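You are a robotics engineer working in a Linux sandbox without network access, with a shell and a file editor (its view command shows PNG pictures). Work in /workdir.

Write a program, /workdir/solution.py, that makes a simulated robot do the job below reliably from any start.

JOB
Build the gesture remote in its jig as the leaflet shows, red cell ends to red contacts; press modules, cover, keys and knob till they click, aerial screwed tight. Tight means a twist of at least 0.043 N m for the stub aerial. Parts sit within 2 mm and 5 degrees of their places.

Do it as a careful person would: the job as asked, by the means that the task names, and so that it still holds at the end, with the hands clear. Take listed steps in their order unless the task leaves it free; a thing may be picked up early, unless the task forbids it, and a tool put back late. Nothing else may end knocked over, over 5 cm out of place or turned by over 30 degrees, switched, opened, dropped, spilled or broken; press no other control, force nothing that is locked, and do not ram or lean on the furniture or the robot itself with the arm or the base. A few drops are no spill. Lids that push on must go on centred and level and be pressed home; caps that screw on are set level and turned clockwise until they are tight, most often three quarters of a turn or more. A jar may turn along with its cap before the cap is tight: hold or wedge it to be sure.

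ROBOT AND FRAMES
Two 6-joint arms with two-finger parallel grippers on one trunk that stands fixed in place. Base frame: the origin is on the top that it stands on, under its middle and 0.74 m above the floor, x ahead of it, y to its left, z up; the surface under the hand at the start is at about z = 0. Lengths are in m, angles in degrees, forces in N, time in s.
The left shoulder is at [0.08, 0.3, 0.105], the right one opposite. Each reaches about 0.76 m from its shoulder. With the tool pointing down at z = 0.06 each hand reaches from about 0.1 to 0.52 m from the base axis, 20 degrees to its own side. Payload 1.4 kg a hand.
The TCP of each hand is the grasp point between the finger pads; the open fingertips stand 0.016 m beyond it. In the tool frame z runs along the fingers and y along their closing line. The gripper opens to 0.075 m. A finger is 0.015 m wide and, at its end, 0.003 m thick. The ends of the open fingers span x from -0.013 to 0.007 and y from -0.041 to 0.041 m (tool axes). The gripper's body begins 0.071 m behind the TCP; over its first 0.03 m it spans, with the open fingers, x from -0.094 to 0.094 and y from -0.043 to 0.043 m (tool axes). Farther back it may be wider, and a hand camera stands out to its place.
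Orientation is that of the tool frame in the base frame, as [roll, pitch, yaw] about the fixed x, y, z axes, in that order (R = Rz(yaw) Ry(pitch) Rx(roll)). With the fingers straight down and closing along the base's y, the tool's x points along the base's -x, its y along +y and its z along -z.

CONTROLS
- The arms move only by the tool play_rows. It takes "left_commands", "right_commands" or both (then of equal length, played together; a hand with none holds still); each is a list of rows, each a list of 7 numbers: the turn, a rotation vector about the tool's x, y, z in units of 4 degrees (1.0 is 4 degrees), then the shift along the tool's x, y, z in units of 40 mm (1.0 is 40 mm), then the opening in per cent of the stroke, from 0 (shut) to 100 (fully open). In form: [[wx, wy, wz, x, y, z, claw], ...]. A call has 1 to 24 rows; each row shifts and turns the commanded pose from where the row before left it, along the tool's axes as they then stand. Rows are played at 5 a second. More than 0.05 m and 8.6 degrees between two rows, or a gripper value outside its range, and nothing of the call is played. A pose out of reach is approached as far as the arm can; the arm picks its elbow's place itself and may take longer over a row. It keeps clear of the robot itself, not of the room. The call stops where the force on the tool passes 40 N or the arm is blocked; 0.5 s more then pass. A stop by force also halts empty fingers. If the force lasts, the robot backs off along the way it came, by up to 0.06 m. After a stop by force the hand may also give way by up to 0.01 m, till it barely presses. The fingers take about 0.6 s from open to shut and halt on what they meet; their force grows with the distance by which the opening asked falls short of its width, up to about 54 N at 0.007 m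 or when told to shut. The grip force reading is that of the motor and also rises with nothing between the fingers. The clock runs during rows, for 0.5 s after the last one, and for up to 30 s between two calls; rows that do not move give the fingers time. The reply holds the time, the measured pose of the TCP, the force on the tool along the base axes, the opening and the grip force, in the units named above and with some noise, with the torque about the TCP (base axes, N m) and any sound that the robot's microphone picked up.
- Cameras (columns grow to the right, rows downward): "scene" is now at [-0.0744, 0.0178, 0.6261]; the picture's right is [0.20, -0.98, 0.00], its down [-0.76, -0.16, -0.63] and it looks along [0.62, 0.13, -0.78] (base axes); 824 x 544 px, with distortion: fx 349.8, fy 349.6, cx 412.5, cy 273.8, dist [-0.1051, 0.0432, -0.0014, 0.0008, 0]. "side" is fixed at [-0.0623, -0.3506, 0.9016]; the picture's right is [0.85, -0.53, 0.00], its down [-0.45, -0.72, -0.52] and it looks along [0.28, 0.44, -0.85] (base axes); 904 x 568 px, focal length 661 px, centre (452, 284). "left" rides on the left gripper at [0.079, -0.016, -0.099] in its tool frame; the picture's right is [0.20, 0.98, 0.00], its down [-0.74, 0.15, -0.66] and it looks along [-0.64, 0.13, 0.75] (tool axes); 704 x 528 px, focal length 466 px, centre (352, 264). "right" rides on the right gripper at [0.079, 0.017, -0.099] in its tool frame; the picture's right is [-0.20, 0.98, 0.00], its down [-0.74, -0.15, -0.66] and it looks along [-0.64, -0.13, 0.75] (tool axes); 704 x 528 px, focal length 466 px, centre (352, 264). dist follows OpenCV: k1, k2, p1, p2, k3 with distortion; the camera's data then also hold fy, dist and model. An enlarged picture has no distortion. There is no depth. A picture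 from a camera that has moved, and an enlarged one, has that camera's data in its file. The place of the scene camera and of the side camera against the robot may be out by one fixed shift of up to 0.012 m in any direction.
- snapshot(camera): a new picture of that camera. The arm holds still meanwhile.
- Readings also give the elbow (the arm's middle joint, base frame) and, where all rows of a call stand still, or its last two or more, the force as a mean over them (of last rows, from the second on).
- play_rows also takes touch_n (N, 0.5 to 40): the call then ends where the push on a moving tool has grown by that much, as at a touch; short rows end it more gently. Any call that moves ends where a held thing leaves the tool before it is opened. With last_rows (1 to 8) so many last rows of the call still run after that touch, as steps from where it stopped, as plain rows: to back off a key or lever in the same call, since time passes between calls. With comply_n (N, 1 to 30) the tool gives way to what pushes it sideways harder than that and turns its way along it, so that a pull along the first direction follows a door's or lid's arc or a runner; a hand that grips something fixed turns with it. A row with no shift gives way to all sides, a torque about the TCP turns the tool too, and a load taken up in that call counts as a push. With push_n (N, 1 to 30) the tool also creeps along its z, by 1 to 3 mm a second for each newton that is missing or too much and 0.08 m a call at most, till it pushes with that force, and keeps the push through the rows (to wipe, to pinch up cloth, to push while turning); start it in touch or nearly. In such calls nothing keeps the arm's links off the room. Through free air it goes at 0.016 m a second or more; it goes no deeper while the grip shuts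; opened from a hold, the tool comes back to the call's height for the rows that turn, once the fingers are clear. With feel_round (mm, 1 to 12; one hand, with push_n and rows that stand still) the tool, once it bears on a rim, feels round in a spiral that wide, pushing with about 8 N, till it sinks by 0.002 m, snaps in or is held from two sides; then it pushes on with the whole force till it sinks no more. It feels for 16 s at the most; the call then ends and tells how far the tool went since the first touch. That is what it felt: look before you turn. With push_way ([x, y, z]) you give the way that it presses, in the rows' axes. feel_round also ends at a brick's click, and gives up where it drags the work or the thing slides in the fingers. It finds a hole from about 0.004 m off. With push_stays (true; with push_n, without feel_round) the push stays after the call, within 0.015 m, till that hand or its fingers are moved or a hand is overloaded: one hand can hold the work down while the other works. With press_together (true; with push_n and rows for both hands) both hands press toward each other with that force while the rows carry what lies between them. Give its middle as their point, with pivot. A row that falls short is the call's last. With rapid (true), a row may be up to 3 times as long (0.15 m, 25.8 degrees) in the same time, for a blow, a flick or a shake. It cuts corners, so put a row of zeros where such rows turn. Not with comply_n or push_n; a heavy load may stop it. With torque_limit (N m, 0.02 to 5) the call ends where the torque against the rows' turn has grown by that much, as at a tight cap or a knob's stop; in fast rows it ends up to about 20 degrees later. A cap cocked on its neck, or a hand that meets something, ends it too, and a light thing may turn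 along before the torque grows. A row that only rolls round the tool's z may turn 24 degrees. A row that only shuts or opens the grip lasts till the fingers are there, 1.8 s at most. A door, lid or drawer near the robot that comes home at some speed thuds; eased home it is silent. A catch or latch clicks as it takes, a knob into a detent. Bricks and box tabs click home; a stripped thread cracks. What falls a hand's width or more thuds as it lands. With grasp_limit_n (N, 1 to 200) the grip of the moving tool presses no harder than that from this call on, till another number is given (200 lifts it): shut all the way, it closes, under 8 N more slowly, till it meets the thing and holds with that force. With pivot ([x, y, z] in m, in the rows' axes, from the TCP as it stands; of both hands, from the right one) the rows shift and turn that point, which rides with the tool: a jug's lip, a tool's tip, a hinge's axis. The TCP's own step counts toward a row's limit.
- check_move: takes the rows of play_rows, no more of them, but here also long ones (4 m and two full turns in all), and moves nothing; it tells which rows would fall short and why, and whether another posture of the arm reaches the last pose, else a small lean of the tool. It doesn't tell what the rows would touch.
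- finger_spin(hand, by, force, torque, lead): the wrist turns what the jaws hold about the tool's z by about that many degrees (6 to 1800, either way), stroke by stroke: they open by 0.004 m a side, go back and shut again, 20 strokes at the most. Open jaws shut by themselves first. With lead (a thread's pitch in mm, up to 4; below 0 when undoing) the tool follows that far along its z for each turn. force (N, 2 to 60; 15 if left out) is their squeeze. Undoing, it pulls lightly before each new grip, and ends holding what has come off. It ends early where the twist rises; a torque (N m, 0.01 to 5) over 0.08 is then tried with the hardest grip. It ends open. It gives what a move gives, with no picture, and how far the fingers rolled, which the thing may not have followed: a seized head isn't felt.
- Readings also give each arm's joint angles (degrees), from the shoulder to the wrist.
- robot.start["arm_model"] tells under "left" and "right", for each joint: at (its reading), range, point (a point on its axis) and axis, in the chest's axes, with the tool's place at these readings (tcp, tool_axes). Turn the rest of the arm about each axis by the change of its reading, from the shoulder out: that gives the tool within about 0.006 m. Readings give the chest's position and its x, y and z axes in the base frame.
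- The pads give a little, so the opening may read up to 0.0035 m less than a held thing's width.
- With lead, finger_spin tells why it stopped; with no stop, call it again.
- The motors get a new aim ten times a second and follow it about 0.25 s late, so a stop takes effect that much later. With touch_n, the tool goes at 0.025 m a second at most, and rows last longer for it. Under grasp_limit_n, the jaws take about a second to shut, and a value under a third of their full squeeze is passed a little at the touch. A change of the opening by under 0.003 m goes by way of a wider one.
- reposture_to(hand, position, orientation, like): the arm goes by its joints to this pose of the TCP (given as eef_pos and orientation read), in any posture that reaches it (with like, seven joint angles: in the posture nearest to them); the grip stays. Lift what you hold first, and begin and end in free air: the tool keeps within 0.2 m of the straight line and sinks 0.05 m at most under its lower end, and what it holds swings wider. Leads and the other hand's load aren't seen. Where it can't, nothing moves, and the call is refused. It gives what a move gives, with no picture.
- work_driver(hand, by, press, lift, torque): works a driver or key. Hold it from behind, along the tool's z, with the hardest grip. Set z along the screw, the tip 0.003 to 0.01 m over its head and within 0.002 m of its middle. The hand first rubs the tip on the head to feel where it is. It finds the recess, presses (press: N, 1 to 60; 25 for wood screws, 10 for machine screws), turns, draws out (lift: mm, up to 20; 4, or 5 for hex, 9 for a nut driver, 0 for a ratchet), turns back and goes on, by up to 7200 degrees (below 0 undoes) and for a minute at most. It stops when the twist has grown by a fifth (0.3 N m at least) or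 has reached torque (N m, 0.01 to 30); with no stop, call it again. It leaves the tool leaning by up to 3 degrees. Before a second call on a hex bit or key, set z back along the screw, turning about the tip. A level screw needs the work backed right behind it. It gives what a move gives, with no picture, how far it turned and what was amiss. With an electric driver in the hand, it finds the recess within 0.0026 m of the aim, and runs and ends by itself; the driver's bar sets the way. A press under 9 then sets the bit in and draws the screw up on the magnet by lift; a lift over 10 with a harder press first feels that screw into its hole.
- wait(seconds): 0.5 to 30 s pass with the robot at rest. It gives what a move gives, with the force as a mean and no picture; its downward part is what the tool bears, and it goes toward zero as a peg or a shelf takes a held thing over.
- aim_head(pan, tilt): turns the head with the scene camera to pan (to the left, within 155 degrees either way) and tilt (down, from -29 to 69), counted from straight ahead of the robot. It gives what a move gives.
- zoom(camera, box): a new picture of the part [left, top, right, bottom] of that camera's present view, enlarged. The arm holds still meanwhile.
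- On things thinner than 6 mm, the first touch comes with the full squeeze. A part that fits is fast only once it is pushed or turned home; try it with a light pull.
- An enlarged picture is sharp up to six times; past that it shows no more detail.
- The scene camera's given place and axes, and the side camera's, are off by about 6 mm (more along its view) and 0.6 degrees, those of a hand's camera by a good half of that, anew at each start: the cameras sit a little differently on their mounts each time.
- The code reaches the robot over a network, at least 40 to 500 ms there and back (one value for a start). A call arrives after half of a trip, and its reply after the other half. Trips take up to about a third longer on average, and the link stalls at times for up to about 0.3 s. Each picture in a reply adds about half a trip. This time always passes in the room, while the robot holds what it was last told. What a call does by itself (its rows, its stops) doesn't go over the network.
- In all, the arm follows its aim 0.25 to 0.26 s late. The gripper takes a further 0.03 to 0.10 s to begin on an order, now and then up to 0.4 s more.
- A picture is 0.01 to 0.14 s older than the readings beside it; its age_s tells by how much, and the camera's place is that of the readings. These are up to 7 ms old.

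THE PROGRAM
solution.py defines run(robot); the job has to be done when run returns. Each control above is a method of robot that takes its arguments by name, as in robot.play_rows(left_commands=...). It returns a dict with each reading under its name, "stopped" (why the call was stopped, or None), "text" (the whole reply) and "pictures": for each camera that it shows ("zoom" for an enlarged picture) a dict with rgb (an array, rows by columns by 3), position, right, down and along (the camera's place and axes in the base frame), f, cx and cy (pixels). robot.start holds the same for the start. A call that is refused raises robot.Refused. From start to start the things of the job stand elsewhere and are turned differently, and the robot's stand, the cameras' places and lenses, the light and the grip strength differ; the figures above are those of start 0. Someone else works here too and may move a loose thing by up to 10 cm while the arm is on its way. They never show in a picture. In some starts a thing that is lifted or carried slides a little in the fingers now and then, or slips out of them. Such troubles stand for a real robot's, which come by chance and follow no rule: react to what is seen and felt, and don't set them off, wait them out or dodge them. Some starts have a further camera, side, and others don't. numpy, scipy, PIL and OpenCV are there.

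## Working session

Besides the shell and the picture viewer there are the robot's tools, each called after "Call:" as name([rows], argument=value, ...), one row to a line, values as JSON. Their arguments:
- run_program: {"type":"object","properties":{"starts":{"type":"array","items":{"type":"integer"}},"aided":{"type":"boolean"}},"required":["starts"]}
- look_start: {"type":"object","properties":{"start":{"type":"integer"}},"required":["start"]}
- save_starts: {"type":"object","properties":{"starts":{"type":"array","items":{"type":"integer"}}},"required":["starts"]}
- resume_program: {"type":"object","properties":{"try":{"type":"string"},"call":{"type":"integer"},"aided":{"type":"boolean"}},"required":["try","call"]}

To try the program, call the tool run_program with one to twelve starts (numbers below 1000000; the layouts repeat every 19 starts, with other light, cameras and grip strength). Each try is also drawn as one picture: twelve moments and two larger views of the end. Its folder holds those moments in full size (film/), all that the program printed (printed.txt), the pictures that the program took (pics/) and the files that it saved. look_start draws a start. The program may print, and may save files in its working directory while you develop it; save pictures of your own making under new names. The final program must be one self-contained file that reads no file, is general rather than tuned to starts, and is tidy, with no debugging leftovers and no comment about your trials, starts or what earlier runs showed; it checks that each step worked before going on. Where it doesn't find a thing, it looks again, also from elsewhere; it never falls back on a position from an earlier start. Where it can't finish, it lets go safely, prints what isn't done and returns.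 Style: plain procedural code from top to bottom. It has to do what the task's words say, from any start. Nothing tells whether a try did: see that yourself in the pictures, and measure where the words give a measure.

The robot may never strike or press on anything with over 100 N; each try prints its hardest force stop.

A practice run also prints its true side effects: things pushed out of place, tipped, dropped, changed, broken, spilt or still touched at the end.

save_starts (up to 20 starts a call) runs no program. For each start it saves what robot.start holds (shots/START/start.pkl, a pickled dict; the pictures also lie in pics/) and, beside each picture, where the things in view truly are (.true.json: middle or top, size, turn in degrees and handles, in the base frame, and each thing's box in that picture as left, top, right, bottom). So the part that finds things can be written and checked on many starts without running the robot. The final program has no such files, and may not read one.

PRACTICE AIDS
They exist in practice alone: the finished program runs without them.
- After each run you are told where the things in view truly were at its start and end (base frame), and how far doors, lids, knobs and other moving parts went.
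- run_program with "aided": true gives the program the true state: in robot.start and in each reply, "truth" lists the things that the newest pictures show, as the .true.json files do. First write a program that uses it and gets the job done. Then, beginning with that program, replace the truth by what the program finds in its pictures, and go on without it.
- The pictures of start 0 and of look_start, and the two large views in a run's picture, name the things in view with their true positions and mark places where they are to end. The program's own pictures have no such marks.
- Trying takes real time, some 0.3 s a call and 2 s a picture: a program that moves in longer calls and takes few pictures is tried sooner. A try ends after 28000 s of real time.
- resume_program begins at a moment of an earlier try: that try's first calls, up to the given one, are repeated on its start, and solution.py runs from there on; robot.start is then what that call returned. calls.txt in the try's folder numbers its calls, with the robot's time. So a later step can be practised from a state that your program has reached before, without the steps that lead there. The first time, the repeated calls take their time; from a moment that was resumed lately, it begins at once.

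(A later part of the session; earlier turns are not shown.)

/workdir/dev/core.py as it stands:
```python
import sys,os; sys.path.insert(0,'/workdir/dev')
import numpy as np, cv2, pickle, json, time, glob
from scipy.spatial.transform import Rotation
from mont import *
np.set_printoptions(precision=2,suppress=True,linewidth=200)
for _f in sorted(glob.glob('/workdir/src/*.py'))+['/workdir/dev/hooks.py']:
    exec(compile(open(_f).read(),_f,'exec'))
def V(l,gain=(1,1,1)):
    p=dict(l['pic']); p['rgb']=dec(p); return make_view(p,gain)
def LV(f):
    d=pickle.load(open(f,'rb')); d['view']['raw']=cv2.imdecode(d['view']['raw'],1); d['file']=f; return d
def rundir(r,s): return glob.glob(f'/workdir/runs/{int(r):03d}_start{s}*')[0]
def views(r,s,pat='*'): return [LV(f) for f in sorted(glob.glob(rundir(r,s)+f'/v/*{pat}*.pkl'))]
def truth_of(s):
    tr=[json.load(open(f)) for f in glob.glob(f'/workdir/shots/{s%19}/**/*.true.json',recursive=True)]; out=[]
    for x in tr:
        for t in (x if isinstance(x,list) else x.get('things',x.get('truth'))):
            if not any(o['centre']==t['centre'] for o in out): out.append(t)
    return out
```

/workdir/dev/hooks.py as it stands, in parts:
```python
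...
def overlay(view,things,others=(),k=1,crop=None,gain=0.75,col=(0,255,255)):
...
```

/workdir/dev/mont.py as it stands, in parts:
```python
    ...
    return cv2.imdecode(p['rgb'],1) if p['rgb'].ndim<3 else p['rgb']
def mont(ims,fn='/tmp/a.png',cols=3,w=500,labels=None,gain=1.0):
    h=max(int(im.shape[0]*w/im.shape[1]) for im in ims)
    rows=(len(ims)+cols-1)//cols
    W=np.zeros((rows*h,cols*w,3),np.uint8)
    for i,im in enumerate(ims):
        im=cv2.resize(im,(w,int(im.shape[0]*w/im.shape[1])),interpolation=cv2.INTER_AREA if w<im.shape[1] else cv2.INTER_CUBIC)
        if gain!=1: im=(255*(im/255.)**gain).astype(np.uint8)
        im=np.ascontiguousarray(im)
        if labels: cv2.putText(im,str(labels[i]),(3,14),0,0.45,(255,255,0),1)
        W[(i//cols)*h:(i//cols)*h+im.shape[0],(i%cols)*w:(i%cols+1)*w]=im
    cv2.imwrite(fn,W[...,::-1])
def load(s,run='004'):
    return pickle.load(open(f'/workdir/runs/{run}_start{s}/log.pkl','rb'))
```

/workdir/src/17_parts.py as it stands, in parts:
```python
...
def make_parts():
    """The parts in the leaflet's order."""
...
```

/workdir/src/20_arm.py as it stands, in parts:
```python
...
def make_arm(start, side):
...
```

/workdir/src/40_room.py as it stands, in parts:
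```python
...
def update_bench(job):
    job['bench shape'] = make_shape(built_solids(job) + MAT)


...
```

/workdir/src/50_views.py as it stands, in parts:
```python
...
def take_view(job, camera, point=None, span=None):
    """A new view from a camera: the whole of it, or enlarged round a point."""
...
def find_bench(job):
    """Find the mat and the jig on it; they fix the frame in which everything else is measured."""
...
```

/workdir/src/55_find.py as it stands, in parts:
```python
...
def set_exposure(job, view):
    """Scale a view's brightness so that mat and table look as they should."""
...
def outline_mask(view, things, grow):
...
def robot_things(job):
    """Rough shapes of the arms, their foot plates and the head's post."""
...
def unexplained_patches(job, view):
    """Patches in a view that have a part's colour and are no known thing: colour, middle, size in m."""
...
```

```bash
cd /workdir && cat src/55_find.py src/60_plan.py
```

```text
# ---------------------------------------------------------------- finding the parts

LIGHT = {'black': (0.1, 1.9), 'white': (0.6, 1.6), 'mat': (0.45, 1.5), 'wood': (0.35, 1.5), 'tray': (0.4, 1.4)}
PART_COLOURS = ('red', 'orange', 'yellow', 'green', 'blue', 'purple', 'white', 'black', 'board', 'brass')
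LOOKS_LIKE = {'cover': 'black', 'finger': 'black', 'tray': 'white', 'jig': 'wood', 'rim': 'wood', 'grey': 'any'}


def colour_shares(image, names):
    """For each pixel, how likely it is to show each of the colours, in full light or in brownish shade."""
    tints, light, odds = np.log(image + DARKNESS), image.sum(-1, keepdims=True), {}
    for name in names:
        colour = np.array(COLOURS[name], np.float32)
        shade = np.clip(light / colour.sum(), *LIGHT.get(name, (0.3, 1.6)))
        expected = colour * shade * np.minimum(shade, 1) ** np.array([-0.15, 0, 0.25], np.float32)
        width = np.float32(0.1 + 0.17 * np.linalg.norm(hue_part(np.log(colour + DARKNESS))) + 0.08 * (name == 'black'))
        odds[name] = 0.1 / width / (1 + np.sum((tints - np.log(expected + DARKNESS)) ** 2, -1) / width ** 2) ** 3
    total = sum(odds.values()) + 0.002
    return {name: value / total for name, value in odds.items()}


def set_exposure(job, view):
    """Scale a view's brightness so that mat and table look as they should."""
    grid = picture_grid(view, 24)
    _, _, _, normal, expected = look_along(view, bench_things(job) + loose_things(job) + view['in front'], grid)
    seen = sample(cv2.blur(view['raw'], (5, 5)).astype(np.float32), grid) * view['gain']
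    off = np.linalg.norm(hue_part(np.log((seen + DARKNESS) / (expected + DARKNESS))), axis=1)
    usable = (normal[:, 2] > 0.9) & (off < 0.2) & (expected.sum(1) > 250)
    if usable.sum() > 15:
        view['gain'] = view['gain'] / np.float32(np.percentile(seen[usable].sum(1) / expected[usable].sum(1), 60))


def outline_mask(view, things, grow):
    mask = np.zeros(view['size'][::-1], np.uint8)
    for shape, T in things:
        points = carry(T, shape['corners'])
        pixels, ahead = project(view, points), carry(inverse(view['T']), points)[:, 2] > 0.02
        for ring in shape['rings']:
            if ahead[ring].all():
                cv2.fillConvexPoly(mask, cv2.convexHull(np.clip(pixels[ring], -2e4, 2e4).astype(np.int32)), 1)
    return cv2.dilate(mask, np.ones((2 * int(grow) + 1,) * 2, np.uint8)) > 0


def robot_things(job):
    """Rough shapes of the arms, their foot plates and the head's post."""
    solids = [cone('any', 0, 0, 0, 45, 105), cone('any', 0, 0, 0, 450, 50)]
    things = []
    for arm in job['arms']:
        foot = arm['foot'] + np.r_[arm['errors'][6:8], 0]
        solids += [box('any', *foot[:2] / MM, 0, 5, 85, 210), cone('any', *foot[:2] / MM, 0, 140, 90)]
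        joints = arm_points(arm, joints_for(arm, arm['read']))
        for a, b in zip(joints, np.r_[joints[1:], carry(hand_pose(arm), [[-0.044, 0, -0.06]])]):
            solids += set_at(pose(a, turn_between(UP, b - a)), [cone('any', 0, 0, -45, np.linalg.norm(b - a) / MM + 45, 110, sides=8)])
        things.append((make_shape(finger_solids(arm['opening']) + PALM + [box('any', 40, 0, -140, -90, 130, 70)]), hand_pose(arm)))
    return things + [(make_shape(solids), np.eye(4))]


def unexplained_patches(job, view):
    """Patches in a view that have a part's colour and are no known thing: colour, middle, size in m."""
    shares = colour_shares(smooth_image(view), PART_COLOURS + ('mat', 'wood'))
    scale = view['f'] / max(view['T'][2, 3], 0.1)
    known = outline_mask(view, loose_things(job), 3 * MM * scale + 1) | outline_mask(view, view['in front'], 4)
    robot = outline_mask(view, [] if view['in front'] else robot_things(job), 2)
    built = built_solids(job)
    patches = []
    for colour in {part['colour'] for part in job['parts'] if not part['done']}:
        same = [solid for solid in built if LOOKS_LIKE.get(solid[0], solid[0]) in (colour, 'any')
                or (solid[0], colour) == ('board', 'green')]
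        mask = (shares[colour] > 0.5) & ~known & ~(robot & (colour in ('black', 'white')))
        if same:
            mask &= ~outline_mask(view, [(make_shape(same), job['bench'])], 2.5 * MM * scale + 1)
        _, _, stats, middles = cv2.connectedComponentsWithStats(mask.astype(np.uint8))
        for (_, _, wide, high, area), middle in zip(stats[1:], middles[1:]):
            point = at_height(view, middle, MAT_TOP)
            metres = carry(inverse(view['T']), point)[2] / view['f']
            largest = max(part['shape']['radius'] for part in job['parts'] if part['colour'] == colour and not part['done'])
            on_bench = point[0] > 0 and abs(point[1]) < 0.72 and carry(inverse(job['bench']), point)[1] < 0.2
            if on_bench and metres > 0 and area >= 4 and 25 * MM ** 2 < area * metres ** 2 < 7 * largest ** 2:
                patches.append({'colour': colour, 'pixel': middle, 'point': point, 'size': max(wide, high) * metres,
                                'area': area * metres ** 2})
    return sorted(patches, key=lambda patch: -patch['area'])


def evidence_maps(job, view, part, pixels, cell):
    """For each of a part's colours: how much the pixels speak for it and against the ground."""
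    image = sample(smooth_image(view, max(0.5, 0.4 * cell)), pixels)
    own = {LOOKS_LIKE.get(name, name) for name in part['shape']['colours']}
    shares = colour_shares(image, PART_COLOURS + ('mat', 'wood'))
    ground = shares['mat'] + shares['wood']
    usable = in_picture(view, pixels, 1) & (sample(outline_mask(view, view['in front'], 2).astype(np.float32), pixels) < 0.5)
    maps = {name: 0.6 - 1.2 * ground if name == 'any' else 1.5 * shares[name] - 0.5 - 0.5 * ground for name in own}
    if 'board' in maps:
        maps['board'] = maps['board'] + 1.5 * shares['green']
    if 'green' in maps:
        maps['green'] = maps['green'] + 1.5 * shares['board']
    return {name: (value * usable).astype(np.float32) for name, value in maps.items()}


def painted(view, part, T, pixels):
    """Which of the pixels a part at T would show in each of its colours."""
    distance, face = cast_rays(part['shape'], T, view['T'][:3, 3], rays(view, pixels.reshape(-1, 2)))
    names = np.array([LOOKS_LIKE.get(name, name) for name in part['shape']['colours']])[part['shape']['owner'][face]]
    return {name: ((names == name) & np.isfinite(distance)).reshape(pixels.shape[:2]).astype(np.float32) for name in set(names)}


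def pixel_window(middle, cell, half):
    steps = np.arange(-half, half + 1) * cell
    return np.stack(np.meshgrid(steps, steps), -1) + middle


def resting_pose(view, part, R, pixel, level):
    """A part turned by R, with its middle at the pixel and its lowest point at the level."""
    shape = part['shape']
    rise = -((shape['corners'] - shape['middle']) @ R[2]).min()
    return pose(at_height(view, pixel, level + rise), R) @ pose(-shape['middle'])


def lowest(part, T):
    return carry(T, part['shape']['corners'])[:, 2].min()


def agreement(job, view, part, T):
    """How much of the view a part at T explains, in square mm, and what share of its own outline that is."""
    middle = carry(T, part['shape']['middle'])
    metres = np.linalg.norm(middle - view['T'][:3, 3]) / view['f']
    cell = 1.2 * part['shape']['radius'] / metres / 24
    pixels = pixel_window(project(view, middle), cell, 24)
    maps, masks = evidence_maps(job, view, part, pixels, cell), painted(view, part, T, pixels)
    total = sum((maps[name] * mask).sum() for name, mask in masks.items())
    shown = sum(((maps[name] != 0) * mask).sum() for name, mask in masks.items())
    return total * (cell * metres / MM) ** 2, total / max(shown, 0.4 * sum(mask.sum() for mask in masks.values()), 1)


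def bore_forward(view, part, T):
    """Turn a cap's pose end for end if the end that faces the camera says so."""
    height = part['shape']['high'][2]
    facing = T[:3, 2] @ unit(view['T'][:3, 3] - T[:3, 3])
    ring = carry(turns_about(UP, 16), np.array([[1.0, 0, 0], [2.0, 0, 0], [4.8, 0, 0], [5.8, 0, 0]]) * MM)
    light = sample(smooth_image(view), project(view, carry(T, ring + UP * height * (facing > 0)))).sum(-1)
    hollow = np.median(light[:, :2]) < 0.85 * np.median(light[:, 2:])
    if abs(facing) > 0.25 and hollow != (facing < 0):
        return T @ pose(UP * height, turn(ASIDE, 180))
    return T


def refine(job, view, part, T):
    """Fit a loose part's edges; if it seems to rest on the mat or table, hold it to that. Gives the pose and the share met."""
    shape, near = part['shape'], arm_of(job, view['camera']) is not None
    others = bench_things(job) + loose_things(job, part)
    size = view['f'] / np.linalg.norm(T[:3, 3] - view['T'][:3, 3]) * MM
    reaches = [int(np.clip(r * size, 2, 24)) for r in ((7, 4, 2, 1) if shape['radius'] > 0.05 else (2.2, 1.2, 0.7))]
    free = near or shape['radius'] > 0.05
    middle = T[:3, :3] @ shape['middle']
    T, share, _ = fit_edges([view], shape, T, others, T, weights_from(spread([20, 20, 10 if free else 1], [7, 7, 12]), middle),
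                            reaches, 250)
    topple, rests = tipping(part, T[2, :3])[0], carry(part['turns'], part['rests']).reshape(-1, 3)
    level = min((0.0, MAT_TOP), key=lambda z: abs(z - lowest(part, T)))
    guess, slack = T, [20, 20, 10 if free else 1, 7, 7]
    if topple < (3 if shape['radius'] > 0.05 else 7):
        rest = rests[angle_between(rests, T[2, :3]).argmin()]
        if len(part['turns']) > 12:
            fine = carry(pose(R=rotation(np.arange(360)[:, None] * rotation_vector(part['turns'][1, :3, :3]) / 15)), part['rests'])
            rest = fine.reshape(-1, 3)[angle_between(fine.reshape(-1, 3), T[2, :3]).argmin()]
        guess = nudged(T, np.r_[0, 0, 0, rotation_vector(turn_between(T[:3, :3] @ rest, UP))], carry(T, shape['middle']))
        slack[3:] = [1.0, 1.0]
    if abs(lowest(part, guess) - level) < 5 * MM:
        guess, slack[2] = shifted(guess, UP * (level - lowest(part, guess))), 1.5 if near else 1.0
    weights = weights_from(spread(slack[:3], slack[3:] + [12]), middle)
    return fit_edges([view], shape, T, others, guess, weights, reaches[-2:], 250)[:2]


def search(job, view, part, pixel, reach):
    """The likeliest pose of a part within some metres of a pixel, lying any way. Gives a dict, or None."""
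    shape = part['shape']
    distance = look_along(view, bench_things(job), pixel[None])[0][0]
    ground = view['T'][:3, 3] + rays(view, pixel) * min(distance, 2.0)
    cell = 1.25 * shape['radius'] * view['f'] / np.linalg.norm(ground - view['T'][:3, 3]) / 14
    slack = int(np.ceil(reach / (1.25 * shape['radius'] / 14)))
    maps = evidence_maps(job, view, part, pixel_window(pixel, cell, 14 + slack), cell)
    window, trials = pixel_window(pixel, cell, 14), []
    for index, up in enumerate(part['lies']):
        same = np.sum(carry(part['turns'], up[None])[:, 0] @ up > 0.999)
        for facing in np.arange(0, 360 / same, 15):
            R = turn(UP, facing) @ turn_between(up, UP)
            masks = painted(view, part, resting_pose(view, part, R, pixel, ground[2]), window)
            scores = sum(cv2.matchTemplate(maps[name], mask, cv2.TM_CCORR) for name, mask in masks.items())
            _, score, _, at = cv2.minMaxLoc(scores)
            trials.append((score, index, R, pixel + (np.array(at) - slack) * cell))
    trials.sort(key=lambda trial: -trial[0])
    tried, found = [], []
    for score, index, R, middle in trials:
        if score < 0.7 * trials[0][0] or score <= 0 or len(tried) == 4:
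            break
        if all(angle_between(R[2], other[2]) > 15 or np.abs(R - other).max() > 0.8 for other in tried):
            tried.append(R)
            distance = look_along(view, bench_things(job), middle[None])[0][0]
            level = view['T'][2, 3] + rays(view, middle)[2] * min(distance, 2.0)
            T, share = refine(job, view, part, resting_pose(view, part, R, middle, level))
            area, fill = agreement(job, view, part, T)
            found.append({'part': part, 'T': T, 'share': share, 'fill': fill, 'score': area * (0.6 + share)})
    best = max(found, key=lambda one: one['score'], default=None)
    log(job, '  search', part['name'], [(round(f['score']), round(float(f['share']), 2), round(float(f['fill']), 2), round(float(angle_between(f['T'][:3, 2], UP)))) for f in found])  #DEV
    if best is None or best['share'] < 0.22 or best['fill'] < 0.35:
        return None
    if part['kind'] in ('key', 'knob'):
        best['T'] = bore_forward(view, part, best['T'])
    return best


def well_in_view(view, part, T):
    pixels = project(view, carry(T, part['shape']['corners']))
    return in_picture(view, pixels, 3).mean() > (0.6 if part['shape']['radius'] > 0.05 else 0.97)


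def explain_view(job, view):
    """Give the unexplained patches in a view to the loose parts that suit them best."""
    patches, taken = unexplained_patches(job, view)[:10], []
    for patch in patches:
        if taken and outline_mask(view, taken, 4)[tuple(np.round(patch['pixel'][::-1]).astype(int))]:
            continue
        loose = [part for part in job['parts'] if not part['done'] and all(arm['held'] is not part for arm in job['arms'])]
        loose.sort(key=lambda part: (part['T'] is None, -np.linalg.norm(part['T'][:3, 3] - patch['point']) if part['T'] is not None else 0))
        kinds = {part['name']: part for part in loose if patch['colour'] in [LOOKS_LIKE.get(c, c) for c in part['shape']['colours']]
                 and 0.004 < patch['area'] / part['shape']['radius'] ** 2 < 7
                 and (part['colour'] == patch['colour'] or part['shape']['radius'] < 0.05)}
        found = [search(job, view, part, patch['pixel'], 0.9 * part['shape']['radius']) for part in kinds.values()]
        best = max([one for one in found if one], key=lambda one: one['score'], default=None)
        if best:
            part = best['part']
            taken.append((part['shape'], best['T']))
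            if well_in_view(view, part, best['T']) and (part['T'] is None or best['share'] * best['fill'] > 0.25):
                part['T'] = best['T']
                log(job, 'found', part['name'], carry(best['T'], part['shape']['middle']) / MM, angle_between(best['T'][:3, 2], UP), best['share'], best['fill'])  #DEV


def scan(job, camera, wanted):
    """Look over all that a camera sees, with a closer look at each unexplained patch, till the wanted parts are found."""
    view = take_view(job, camera)
    if job['eyes'][camera]['gain'] is None:
        balance_colours(job, view)
    set_exposure(job, view)
    log_view(job, 'scan ' + camera, view, loose_things(job))  #DEV
    looked = []
    for patch in unexplained_patches(job, view)[:30]:
        missing = {part['colour'] for part in job['parts'] if part['T'] is None and not part['done']}
        known = outline_mask(view, loose_things(job), 3)[tuple(np.round(patch['pixel'][::-1]).astype(int))]
        if all(part['T'] is not None for part in wanted):
            return
        if patch['colour'] in missing and not known and all(np.linalg.norm(patch['point'] - point) > 0.025 for point in looked):
            looked.append(patch['point'])
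            close = take_view(job, camera, patch['point'], max(0.09, 1.5 * patch['size']))
            set_exposure(job, close)
            explain_view(job, close)
            log_view(job, 'close ' + patch['colour'], close, loose_things(job))  #DEV


def aim_head(job, pan):
    note_readings(job, job['robot'].aim_head(pan=pan, tilt=55))


def survey(job, wanted):
    """Look for parts: with the head, then with the arms put elsewhere, and at last with the hands' cameras."""
    def missing():
        return any(part['T'] is None for part in wanted)

    for swing in (80, 10):
        for arm in job['arms'] if missing() else []:
            park(job, arm, swing)
        for pan in (0, 32, -32):
            if missing():
                aim_head(job, pan)
                scan(job, 'scene', wanted)
    return not missing()


# ---------------------------------------------------------------- choosing grips

PICK_GAP, RELEASE_GAP = 2.5 * MM, 1.5 * MM


def goal_of(job, part):
    return job['bench'] @ part['place']


def levelled(part, T):
    """The same pose of a round part, turned about its axis so that its y lies level."""
    if len(part['turns']) < 12:
        return T
    axis = unit(rotation_vector(part['turns'][1, :3, :3]))
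    trials = T @ pose(R=turn(axis, np.arange(360.0)))
    return trials[trials[:, 2, 2 if part['kind'] == 'cell' else 0].argmax()] if abs(T[2, :3] @ axis) < 0.9 else T


def grip_costs(job, part, T, fitting):
    """For each arm and each grip: the least cost of taking it with the part at T, and the pose of the part that it goes with."""
    charts = surroundings(job, carry(T, part['shape']['middle']), part)
    alike = T @ part['turns']
    tools = alike[:, None] @ part['grips']
    usable = ((angle_between(tools[..., :3, 2], -UP) < (32 if fitting else 52)) & (np.abs(tools[..., 2, 1]) < 0.55)
              & (part['fitting'] | (not fitting)))
    costs = np.full((2,) + usable.shape, np.inf)
    costs[:, usable] = [strain(arm, tools[usable]) + 6 * tools[usable][:, 2, 1] ** 2 for arm in job['arms']]
    usable = np.isfinite(costs).any(0)
    costs[:, usable] += crowding(charts, tools[usable], np.broadcast_to(part['widths'], usable.shape)[usable],
                                 RELEASE_GAP if fitting else PICK_GAP)
    if not fitting:
        for arm, cost in zip(job['arms'], costs):
            mm, degrees = apart(tools[usable], hand_pose(arm))
            cost[usable] += np.minimum(degrees / 60, 0.5) + 0.3 * (mm > 120)
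    return costs.min(1), alike[costs.argmin(1)]


def free_spots(job, part, arms):
    """Places on the mat or the table with room to put a part down, handy for the arms; and the headings that fit there."""
    shape, centre = part['shape'], np.array([0.3, 0.0])
    chart = widened(height_map(fixed_things(job) + loose_things(job, part), centre, 0.55, 0.004), 0.008)
    spots = np.stack(np.meshgrid(np.arange(0.12, 0.5, 0.015), np.arange(-0.4, 0.41, 0.015), [0.0]), -1).reshape(-1, 3)
    right, away, _ = carry(inverse(job['bench']), spots).T / MM
    inside = np.minimum(340 - np.abs(right), 160 - np.abs(away - 15))
    spots[:, 2] = np.where(inside > 0, MAT_TOP, 0.0)
    reach = sum(((np.linalg.norm(spots - arm['foot'], axis=1) - 0.3) / 0.08) ** 2 for arm in arms) + 1.0 * (inside < 0)
    spots, reach = spots[np.abs(inside) > 28], reach[np.abs(inside) > 28]
    found = []
    for margin in (0.03, 0.018, 0.008):
        if shape['radius'] < 0.05:
            half = np.array([1, 1]) * (shape['radius'] + margin)
        else:
            half = shape['high'][:2] + margin / 3
        footprint = np.stack(np.meshgrid(*[np.linspace(-h, h, int(h / 0.006) + 2) for h in half], [0.0]), -1).reshape(-1, 3)
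        footprint = footprint[np.linalg.norm(footprint, axis=1) <= (half[0] if shape['radius'] < 0.05 else 1)]
        footprints = carry(turns_about(UP, 24 if shape['radius'] >= 0.05 else 1), footprint)
        for index in np.argsort(reach)[:500]:
            if all(np.linalg.norm(spots[index] - other[0]) > 0.035 for other in found):
                fits = (heights_at(chart, footprints + spots[index]) < spots[index, 2] + 0.5 * MM).all(1)
                if fits.any():
                    found.append((spots[index], np.resize(fits, 24), (0.03 - margin) * 60))
                    if len(found) % 3 == 0:
                        break
    return found


def tipping(part, up):
    """For the upward directions in a part's frame: how far it would topple, and how far from upright it would then lie."""
    rests = carry(part['turns'], part['rests'])
    if len(part['turns']) > 12:
        axis = unit(rotation_vector(part['turns'][1, :3, :3]))
        off = np.abs(angle_between(up, axis)[..., None] - angle_between(part['rests'], axis))
    else:
        off = angle_between(up[..., None, None, :], rests).min(-2)
    return off.min(-1), angle_between(part['rests'], UP)[off.argmin(-1)]


def put_downs(part, picks):
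    """The best ways to set a part down level with the fingers, as near upright as can be: cost, grip, pitch, height, tilt."""
    grip, pitch = [a.ravel() for a in np.meshgrid(np.flatnonzero(np.isfinite(picks)), np.arange(-50, 51, 5.0))]
    tools = tool_pose(np.zeros(3), 0, pitch)
    parts = tools @ inverse(part['grips'][grip])
    topple, tilt = tipping(part, parts[:, 2, :3])
    keep = topple <= {'key': 26, 'knob': 31, 'module': 16, 'cell': 26}.get(part['kind'], 2)
    grip, pitch, tools, parts, topple, tilt = [a[keep] for a in (grip, pitch, tools, parts, topple, tilt)]
    resting = -carry(parts, part['shape']['corners'])[..., 2].min(1)
    height = np.maximum(resting, 1.5 * MM - carry(tools, HAND[:, :3])[..., 2].min(1))
    cost = (picks[grip] + part['costs'][grip] + (topple / 14) ** 2 + (height - resting) / MM + (pitch / 35) ** 2
            + np.where(tilt > 1, 6 + tilt / 12, 0))
    cost[height - resting > (3.5 if part['kind'] != 'aerial' else 0.5) * MM] = np.inf
    chosen, kinds = [], set()
    for i in np.argsort(cost):
        kind = (pitch[i] // 10, tilt[i], tuple(np.round(part['grips'][grip[i], :3, 1])))
        if np.isfinite(cost[i]) and kind not in kinds and len(chosen) < 10:
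            kinds.add(kind)
            chosen.append((cost[i] - (pitch[i] / 35) ** 2, grip[i], pitch[i], height[i], tilt[i]))
    return chosen


def onward_cost(job, part, T, places):
    """The cost of fitting a part from each of the upright poses, leaving aside what lies near it."""
    best = np.full(len(T), np.inf)
    for arm, costs in zip(job['arms'], places + part['costs']):
        grips = [g for g in np.argsort(costs)[:12] if np.isfinite(costs[g])]
        if grips:
            tools = (T[:, None] @ part['turns'][::max(1, len(part['turns']) // 4)])[:, :, None] @ part['grips'][grips]
            best = np.minimum(best, (strain(arm, tools) + costs[grips]).min((1, 2)))
    return best


def plan_part(job, part):
    """Choose arm and grip to take a part with, and where it goes then: home, or down again for a better grip."""
    if 'fittings' not in part:
        part['fittings'] = grip_costs(job, part, goal_of(job, part), True)
    (places, goals), (picks, poses) = part['fittings'], grip_costs(job, part, levelled(part, part['T']), False)
    costs = picks + 1.5 * places + part['costs']
    a, g = np.unravel_index(costs.argmin(), costs.shape)
    best = {'cost': costs[a, g], 'arm': job['arms'][a], 'grip': g, 'from': poses[a, g], 'to': goals[a, g], 'home': True}
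    fitter = job['arms'][places.min(1).argmin()]
    for a, arm in enumerate(job['arms']):
        if best['cost'] < picks[a].min() + 1.5 * places.min() + 3:
            continue
        ways = put_downs(part, picks[a])
        for spot, fits, squeeze in free_spots(job, part, [arm, fitter]) if ways else []:
            charts = surroundings(job, spot, part)
            for cost, g, pitch, height, tilt in ways:
                tools = tool_pose(spot + height * UP, np.arange(0, 360, 15.0), pitch)
                tools[:, :2, 3] += spot[:2] - carry(tools @ inverse(part['grips'][g]), part['shape']['middle'][None])[:, 0, :2]
                laid = tools @ inverse(part['grips'][g])
                costs = cost + 3 + squeeze + strain(arm, tools) + crowding(charts, tools, np.full(24, part['widths'][g]), PICK_GAP)
                costs[~fits[np.round(heading(laid[:, :3, 0]) / 15).astype(int) % 24]] = np.inf
                if costs.min() > best['cost']:
                    continue
                if tilt < 1:
                    righted = pose(laid[:, :3, 3], np.array([turn_between(T[:3, 2], UP) @ T[:3, :3] for T in laid]))
                    costs += onward_cost(job, part, righted, 1.5 * places)
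                else:
                    costs += 1.5 * places.min() + 3 * (tools[:, :3, 0] @ unit(spot - arm['foot'])) ** 2
                if costs.min() < best['cost']:
                    best = {'cost': costs.min(), 'arm': arm, 'grip': g, 'from': poses[a, g], 'to': laid[costs.argmin()],
                            'home': False}
    if not np.isfinite(best['cost']):
        raise RuntimeError('no way to grip the %s' % part['name'])
    return best
```

```bash
cd /workdir && cat src/70_skills.py dev/t13.py dev/t14.py; ls shots/0 shots/0/pics; ls runs runs/004_start2
```

```text
# ---------------------------------------------------------------- taking, carrying and fitting

GRIP_FORCE = 25


def above(arm, T, rise):
    """A pose that far over T, leant outward if the arm needs it."""
    q = joints_for(arm, command_for(arm, T))[None]
    return arm['fix'] @ true_pose(arm, lifted(arm, q, forward(arm, q)[0, 2, 3] + rise, np.zeros(1))[0])


def look_at(job, arm, part):
    """Measure a loose part, and what lies near it, from the hand. False if it is not there."""
    shape = part['shape']
    middle, big = carry(part['T'], shape['middle']), shape['radius'] > 0.05
    view = take_view(job, arm['side']) if big else take_view(job, arm['side'], middle, 0.06 + shape['radius'])
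    set_exposure(job, view)
    locate_hand(job, arm, view, 2.0, 0.4)
    if big:
        T, share = refine(job, view, part, coarse_align(view, shape, part['T'], bench_things(job), 30, (-3, 0, 3)))
        found = {'T': T} if share > 0.22 and agreement(job, view, part, T)[1] > 0.35 else None
    else:
        found = search(job, view, part, project(view, middle), 0.022)
    log(job, 'look', part['name'], found and (carry(found['T'], shape['middle']) - middle) / MM, found and angle_between(found['T'][:3, 2], UP), found and lowest(part, found['T']) / MM)  #DEV
    part['T'] = found['T'] if found else None
    log_view(job, 'look ' + part['name'], view, loose_things(job))  #DEV
    if found:
        gap = min((lowest(part, part['T']) - level for level in (0.0, MAT_TOP)), key=abs)
        if abs(gap) < 4 * MM:
            arm['fix'], part['T'] = pose(-gap * UP) @ arm['fix'], shifted(part['T'], -gap * UP)
            aim_view(job, view)
    return found is not None


def pick_up(job, part):
    """Take a part, and give the plan for it."""
    looked = None
    for _ in range(5):
        plan = plan_part(job, part)
        arm, target = plan['arm'], plan['from'] @ part['grips'][plan['grip']]
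        width = part['widths'][plan['grip']]
        rise = max(0.03, carry(part['T'], part['shape']['corners'])[:, 2].max() + 0.015 - (target[2, 3] - FINGERTIP))
        mm, degrees = apart(hand_pose(arm), shifted(target, rise * UP))
        log(job, 'plan', part['name'], arm['side'], plan['cost'], plan['home'], 'tilt', angle_between(target[:3, 2], -UP), mm, degrees)  #DEV
        if looked is arm and mm < 20 and degrees < 25:
            break
        take_turn(job, arm)
        set_opening(arm, width + 0.012)
        travel(job, arm, above(arm, target, rise))
        if not look_at(job, arm, part):
            raise RuntimeError('the %s is not where it was' % part['name'])
        looked = arm
    else:
        raise RuntimeError('found no steady way to grip the %s' % part['name'])
    charts = surroundings(job, target[:3, 3], part)
    gap = next((gap for gap in (0.005, 0.0035) if crowding(charts, target[None], np.array([width]), gap)[0] < 1), PICK_GAP)
    set_opening(arm, width + 2 * gap)
    settle(job, arm, above(arm, target, rise - 0.006), 1.5, 1)
    glide(job, arm, shifted(target, 0.012 * UP), stride=0.015)
    glide(job, arm, target, touch_n=10)
    log(job, 'down', difference(hand_pose(arm), target) * DEV_UNITS)  #DEV
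    settle(job, arm, target, 1.2, 1)
    arm['claw'] = 0.0
    play(job, arm, [], 3, grasp_limit_n=GRIP_FORCE)
    log(job, 'grip', width / MM, arm['opening'] / MM, difference(hand_pose(arm), target) * DEV_UNITS)  #DEV
    if not -4 * MM < arm['opening'] - width < 2 * MM:
        let_go(job, arm, width + 2 * gap)
        raise RuntimeError('the fingers missed the %s' % part['name'])
    off = carry(inverse(hand_pose(arm)), target[:3, 3]) * [1, 0, 1]
    arm['held'], arm['in hand'] = part, pose(off) @ inverse(part['grips'][plan['grip']])
    part['T'] = None
    glide(job, arm, above(arm, target, 0.03), 0, 0.015)
    return plan


def let_go(job, arm, opening, rise=0.035):
    set_opening(arm, opening)
    arm['held'] = None
    play(job, arm, [], 2)
    glide(job, arm, shifted(hand_pose(arm), 0.015 * UP), 0, 0.008)
    glide(job, arm, above(arm, hand_pose(arm), rise - 0.015))


def look_in_hand(job, arm, mm=2.0, degrees=5.0):
    """Measure how the held part lies in the fingers."""
    part, hand = arm['held'], hand_pose(arm)
    shape, big = part['shape'], part['shape']['radius'] > 0.05
    middle = carry(hand @ arm['in hand'], shape['middle'])
    view = take_view(job, arm['side']) if big else take_view(job, arm['side'], middle, 0.02 + 1.6 * shape['radius'])
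    hand = hand_pose(arm)
    guess, others = hand @ arm['in hand'], bench_things(job)
    axes = np.kron(np.eye(2), hand[:3, :3])
    weights = weights_from(axes @ spread([mm, 0.8, mm], [1.5, degrees, 1.5]) @ axes.T, hand[:3, 3] + 0.012 * hand[:3, 2] - guess[:3, 3])
    size = view['f'] / 0.14 * MM
    T = coarse_align(view, shape, guess, others, int(2.5 * mm * size))
    T, share, _ = fit_edges([view], shape, T, others, guess, weights, [max(2, int(r * size)) for r in (1.8, 1.0, 0.5, 0.4)])
    log(job, 'in hand', part['name'], share, difference(inverse(hand) @ T, arm['in hand']) * DEV_UNITS, 'w', arm['opening'] / MM)  #DEV
    log_view(job, 'hand ' + part['name'], view, [(shape, T)] + view['in front'])  #DEV
    if share > 0.2:
        arm['in hand'] = inverse(hand) @ T
    return view, share


def tool_for(arm, goal, like):
    """The tool pose that puts the held part at the goal; a round part is turned so that the tool stands as in like."""
    turns = arm['held']['turns']
    if len(turns) > 12:
        turns = pose(R=rotation(np.arange(720)[:, None] * rotation_vector(turns[1, :3, :3]) / 30))
    tools = goal @ turns @ inverse(arm['in hand'])
    return tools[apart(tools, like)[1].argmin()]


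def part_error(arm, goal):
    """How far the held part is from a goal, in mm along the base axes."""
    return ((hand_pose(arm) @ arm['in hand'])[:3, 3] - goal[:3, 3]) / MM


def push(job, arm, force, rows, **options):
    down = hand_pose(arm)[:3, :3].T @ -UP
    return play(job, arm, [], rows, push_n=force, push_way=[float(x) for x in down], **options)


def put_down(job, plan):
    """Set the held part down where the plan says."""
    arm = plan['arm']
    part = arm['held']
    target = plan['to'] @ part['grips'][plan['grip']]
    travel(job, arm, above(arm, target, 0.03))
    look_in_hand(job, arm)
    laid = target @ arm['in hand']
    target = shifted(target, UP * (lowest(part, plan['to']) - lowest(part, laid)))
    glide(job, arm, shifted(target, 0.008 * UP), stride=0.015)
    glide(job, arm, target, touch_n=6)
    part['T'] = hand_pose(arm) @ arm['in hand']
    let_go(job, arm, part['widths'][plan['grip']] + 0.012)
    look_at(job, arm, part)


from core import *
cams=pickle.load(open('dev/cams.pkl','rb'))
NAMES={'red-tipped cell':'cell','main board':'board','remote cover':'cover','speed knob':'knob'}
def from_truth(job,truth):
    for t in truth:
        n=NAMES.get(t['name'],t['name'].replace(' cap','')); p=[p for p in job['parts'] if p['name']==n and p['T'] is None]
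        if not p: continue
        p=p[0]; tl=t['tilt']; R=turn(UP,t['yaw'])
        if n=='cell': R=R@turn(ASIDE,tl if tl<50 else 0)
        else: R=R@turn(AHEAD,tl)
        p['T']=pose(t['centre'],R)@pose(-p['shape']['middle'])
    job['parts'][-1]['T']=job['bench']@place_at(-294,-75,0)
def mock(s):
    st=pickle.load(open(f'shots/{s}/start.pkl','rb'))
    job={'arms':[make_arm(st,h) for h in('left','right')],'parts':make_parts(),'bench':cams[s,'scene'][1] if s!=5 else cams[1,'scene'][1]}
    update_bench(job); from_truth(job,truth_of(s)); return job
if __name__=='__main__':
  for s in map(int,sys.argv[1:]):
    job=mock(s); out=[]; t0=time.time()
    for p in job['parts']:
        if p['T'] is None: out.append(p['name']+' unseen'); p['done']=True; update_bench(job); continue
        txt=p['name'][:6]
        for k in range(5):
            try: pl=plan_part(job,p)
            except RuntimeError as e: txt+=' FAIL'; break
            g=p['grips'][pl['grip']]; a=pl['from']@g; b=pl['to']@g
            txt+=' %s%.1f(%.0f,%.0f)'%(pl['arm']['side'][0],pl['cost'],angle_between(a[:3,2],-UP),angle_between(b[:3,2],-UP))
            if pl['home']: break
            T=pl['to']; top,tilt=tipping(p,T[2,:3]); txt+='>%d'%tilt
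            rests=carry(p['turns'],p['rests']).reshape(-1,3); r=rests[angle_between(rests,T[2,:3]).argmin()]
            z=carry(T,p['shape']['corners'])[:,2].min(); z=MAT_TOP if z>.01 else 0
            T=pose(T[:3,3],turn_between(T[:3,:3]@r,UP)@T[:3,:3]); p['T']=shifted(T,UP*(z-carry(T,p['shape']['corners'])[:,2].min()))
        out.append(txt); p['done']=True; update_bench(job)
    print(s,'%.0fs'%(time.time()-t0),' | '.join(out))
from core import *
cams=pickle.load(open('dev/cams.pkl','rb'))
import types
for s in range(19):
    st=pickle.load(open(f'shots/{s}/start.pkl','rb')); pic=st['pictures']['scene']
    rb=types.SimpleNamespace(snapshot=lambda camera:{'pictures':{camera:pic}},zoom=lambda **k:{'pictures':{'zoom':pic}})
    job={'robot':rb,'arms':[make_arm(st,h) for h in('left','right')],'parts':make_parts(),'eyes':{n:{'picture':p,'gain':None,'fix':np.eye(4)} for n,p in st['pictures'].items()}}
    update_bench(job); os.chdir('/tmp'); ok=find_bench(job); v=take_view(job,'scene'); set_exposure(job,v); t=time.time(); P=unexplained_patches(job,v); os.chdir('/workdir')
    print(s,ok,job['bench'][:2,3]*1000,round(float(heading(job['bench'][:3,0])),1),cams[s,'scene'][1][:2,3],v['gain'],len(P),' '.join(p['colour'][:3] for p in P))
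shots/0:
pics
start.pkl

shots/0/pics:
000_left.json
000_left.png
000_left.true.json
000_right.json
000_right.png
000_right.true.json
000_scene.json
000_scene.png
000_scene.true.json
000_side.json
000_side.png
000_side.true.json
runs:
002_start8
003_start1
003_start5
003_start8
004_start2
004_start3
004_start7
004_start8

runs/004_start2:
calls.txt
film
film.png
log.pkl
pics
printed.txt
solution.py
```

View /workdir/start0/pics/000_scene.png

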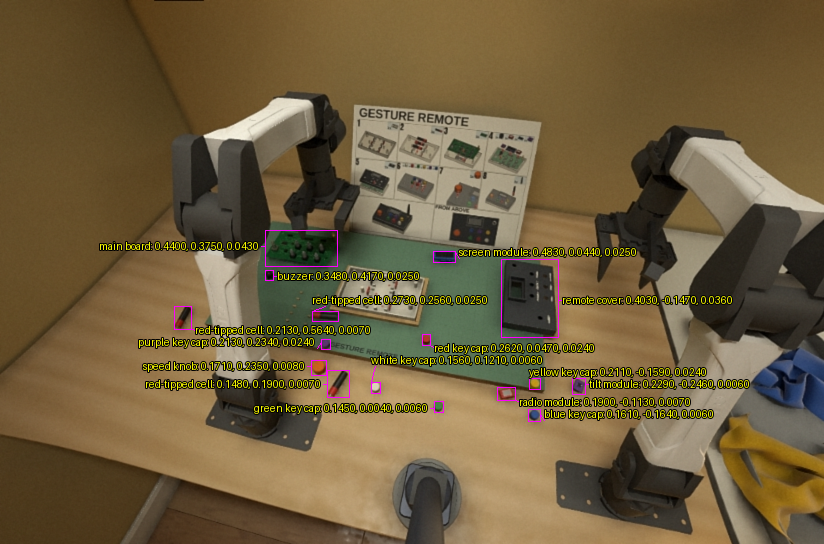

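```bash
cd /workdir && cat dev/mont.py; cat > dev/t15.py <<'E'
from core import *
import types
ims=[]
for s in map(int,sys.argv[1:]):
    st=pickle.load(open(f'shots/{s}/start.pkl','rb')); pic=st['pictures']['scene']
    rb=types.SimpleNamespace(snapshot=lambda camera:{'pictures':{camera:pic}},zoom=lambda **k:{'pictures':{'zoom':pic}})
    job={'robot':rb,'arms':[make_arm(st,h) for h in('left','right')],'parts':make_parts(),'eyes':{n:{'picture':p,'gain':None,'fix':np.eye(4)} for n,p in st['pictures'].items()}}
    update_bench(job); os.chdir('/tmp'); ok=find_bench(job); v=take_view(job,'scene'); set_exposure(job,v); P=unexplained_patches(job,v); os.chdir('/workdir')
    im=overlay(v,[],k=2); rob=outline_mask(v,robot_things(job),2); cs,_=cv2.findContours(rob.astype(np.uint8),cv2.RETR_LIST,cv2.CHAIN_APPROX_NONE)
    cv2.drawContours(im,[c*2 for c in cs],-1,(255,255,0),1)
    for p in P:
        x,y=(p['pixel']*2).astype(int); cv2.circle(im,(x,y),10,(0,255,255),1); cv2.putText(im,p['colour'][:3]+'%d'%(p['area']*1e6),(x+8,y-8),0,.45,(255,255,255),1)
    ims.append(im[250:1000,100:1600])
cv2.imwrite('/tmp/a.png',np.vstack(ims)[...,::-1])
E
python dev/t15.py 0 7
```

```text
import cv2, numpy as np, pickle
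def dec(p):
    return cv2.imdecode(p['rgb'],1) if p['rgb'].ndim<3 else p['rgb']
def mont(ims,fn='/tmp/a.png',cols=3,w=500,labels=None,gain=1.0):
    h=max(int(im.shape[0]*w/im.shape[1]) for im in ims)
    rows=(len(ims)+cols-1)//cols
    W=np.zeros((rows*h,cols*w,3),np.uint8)
    for i,im in enumerate(ims):
        im=cv2.resize(im,(w,int(im.shape[0]*w/im.shape[1])),interpolation=cv2.INTER_AREA if w<im.shape[1] else cv2.INTER_CUBIC)
        if gain!=1: im=(255*(im/255.)**gain).astype(np.uint8)
        im=np.ascontiguousarray(im)
        if labels: cv2.putText(im,str(labels[i]),(3,14),0,0.45,(255,255,0),1)
        W[(i//cols)*h:(i//cols)*h+im.shape[0],(i%cols)*w:(i%cols+1)*w]=im
    cv2.imwrite(fn,W[...,::-1])
def load(s,run='004'):
    return pickle.load(open(f'/workdir/runs/{run}_start{s}/log.pkl','rb'))
```

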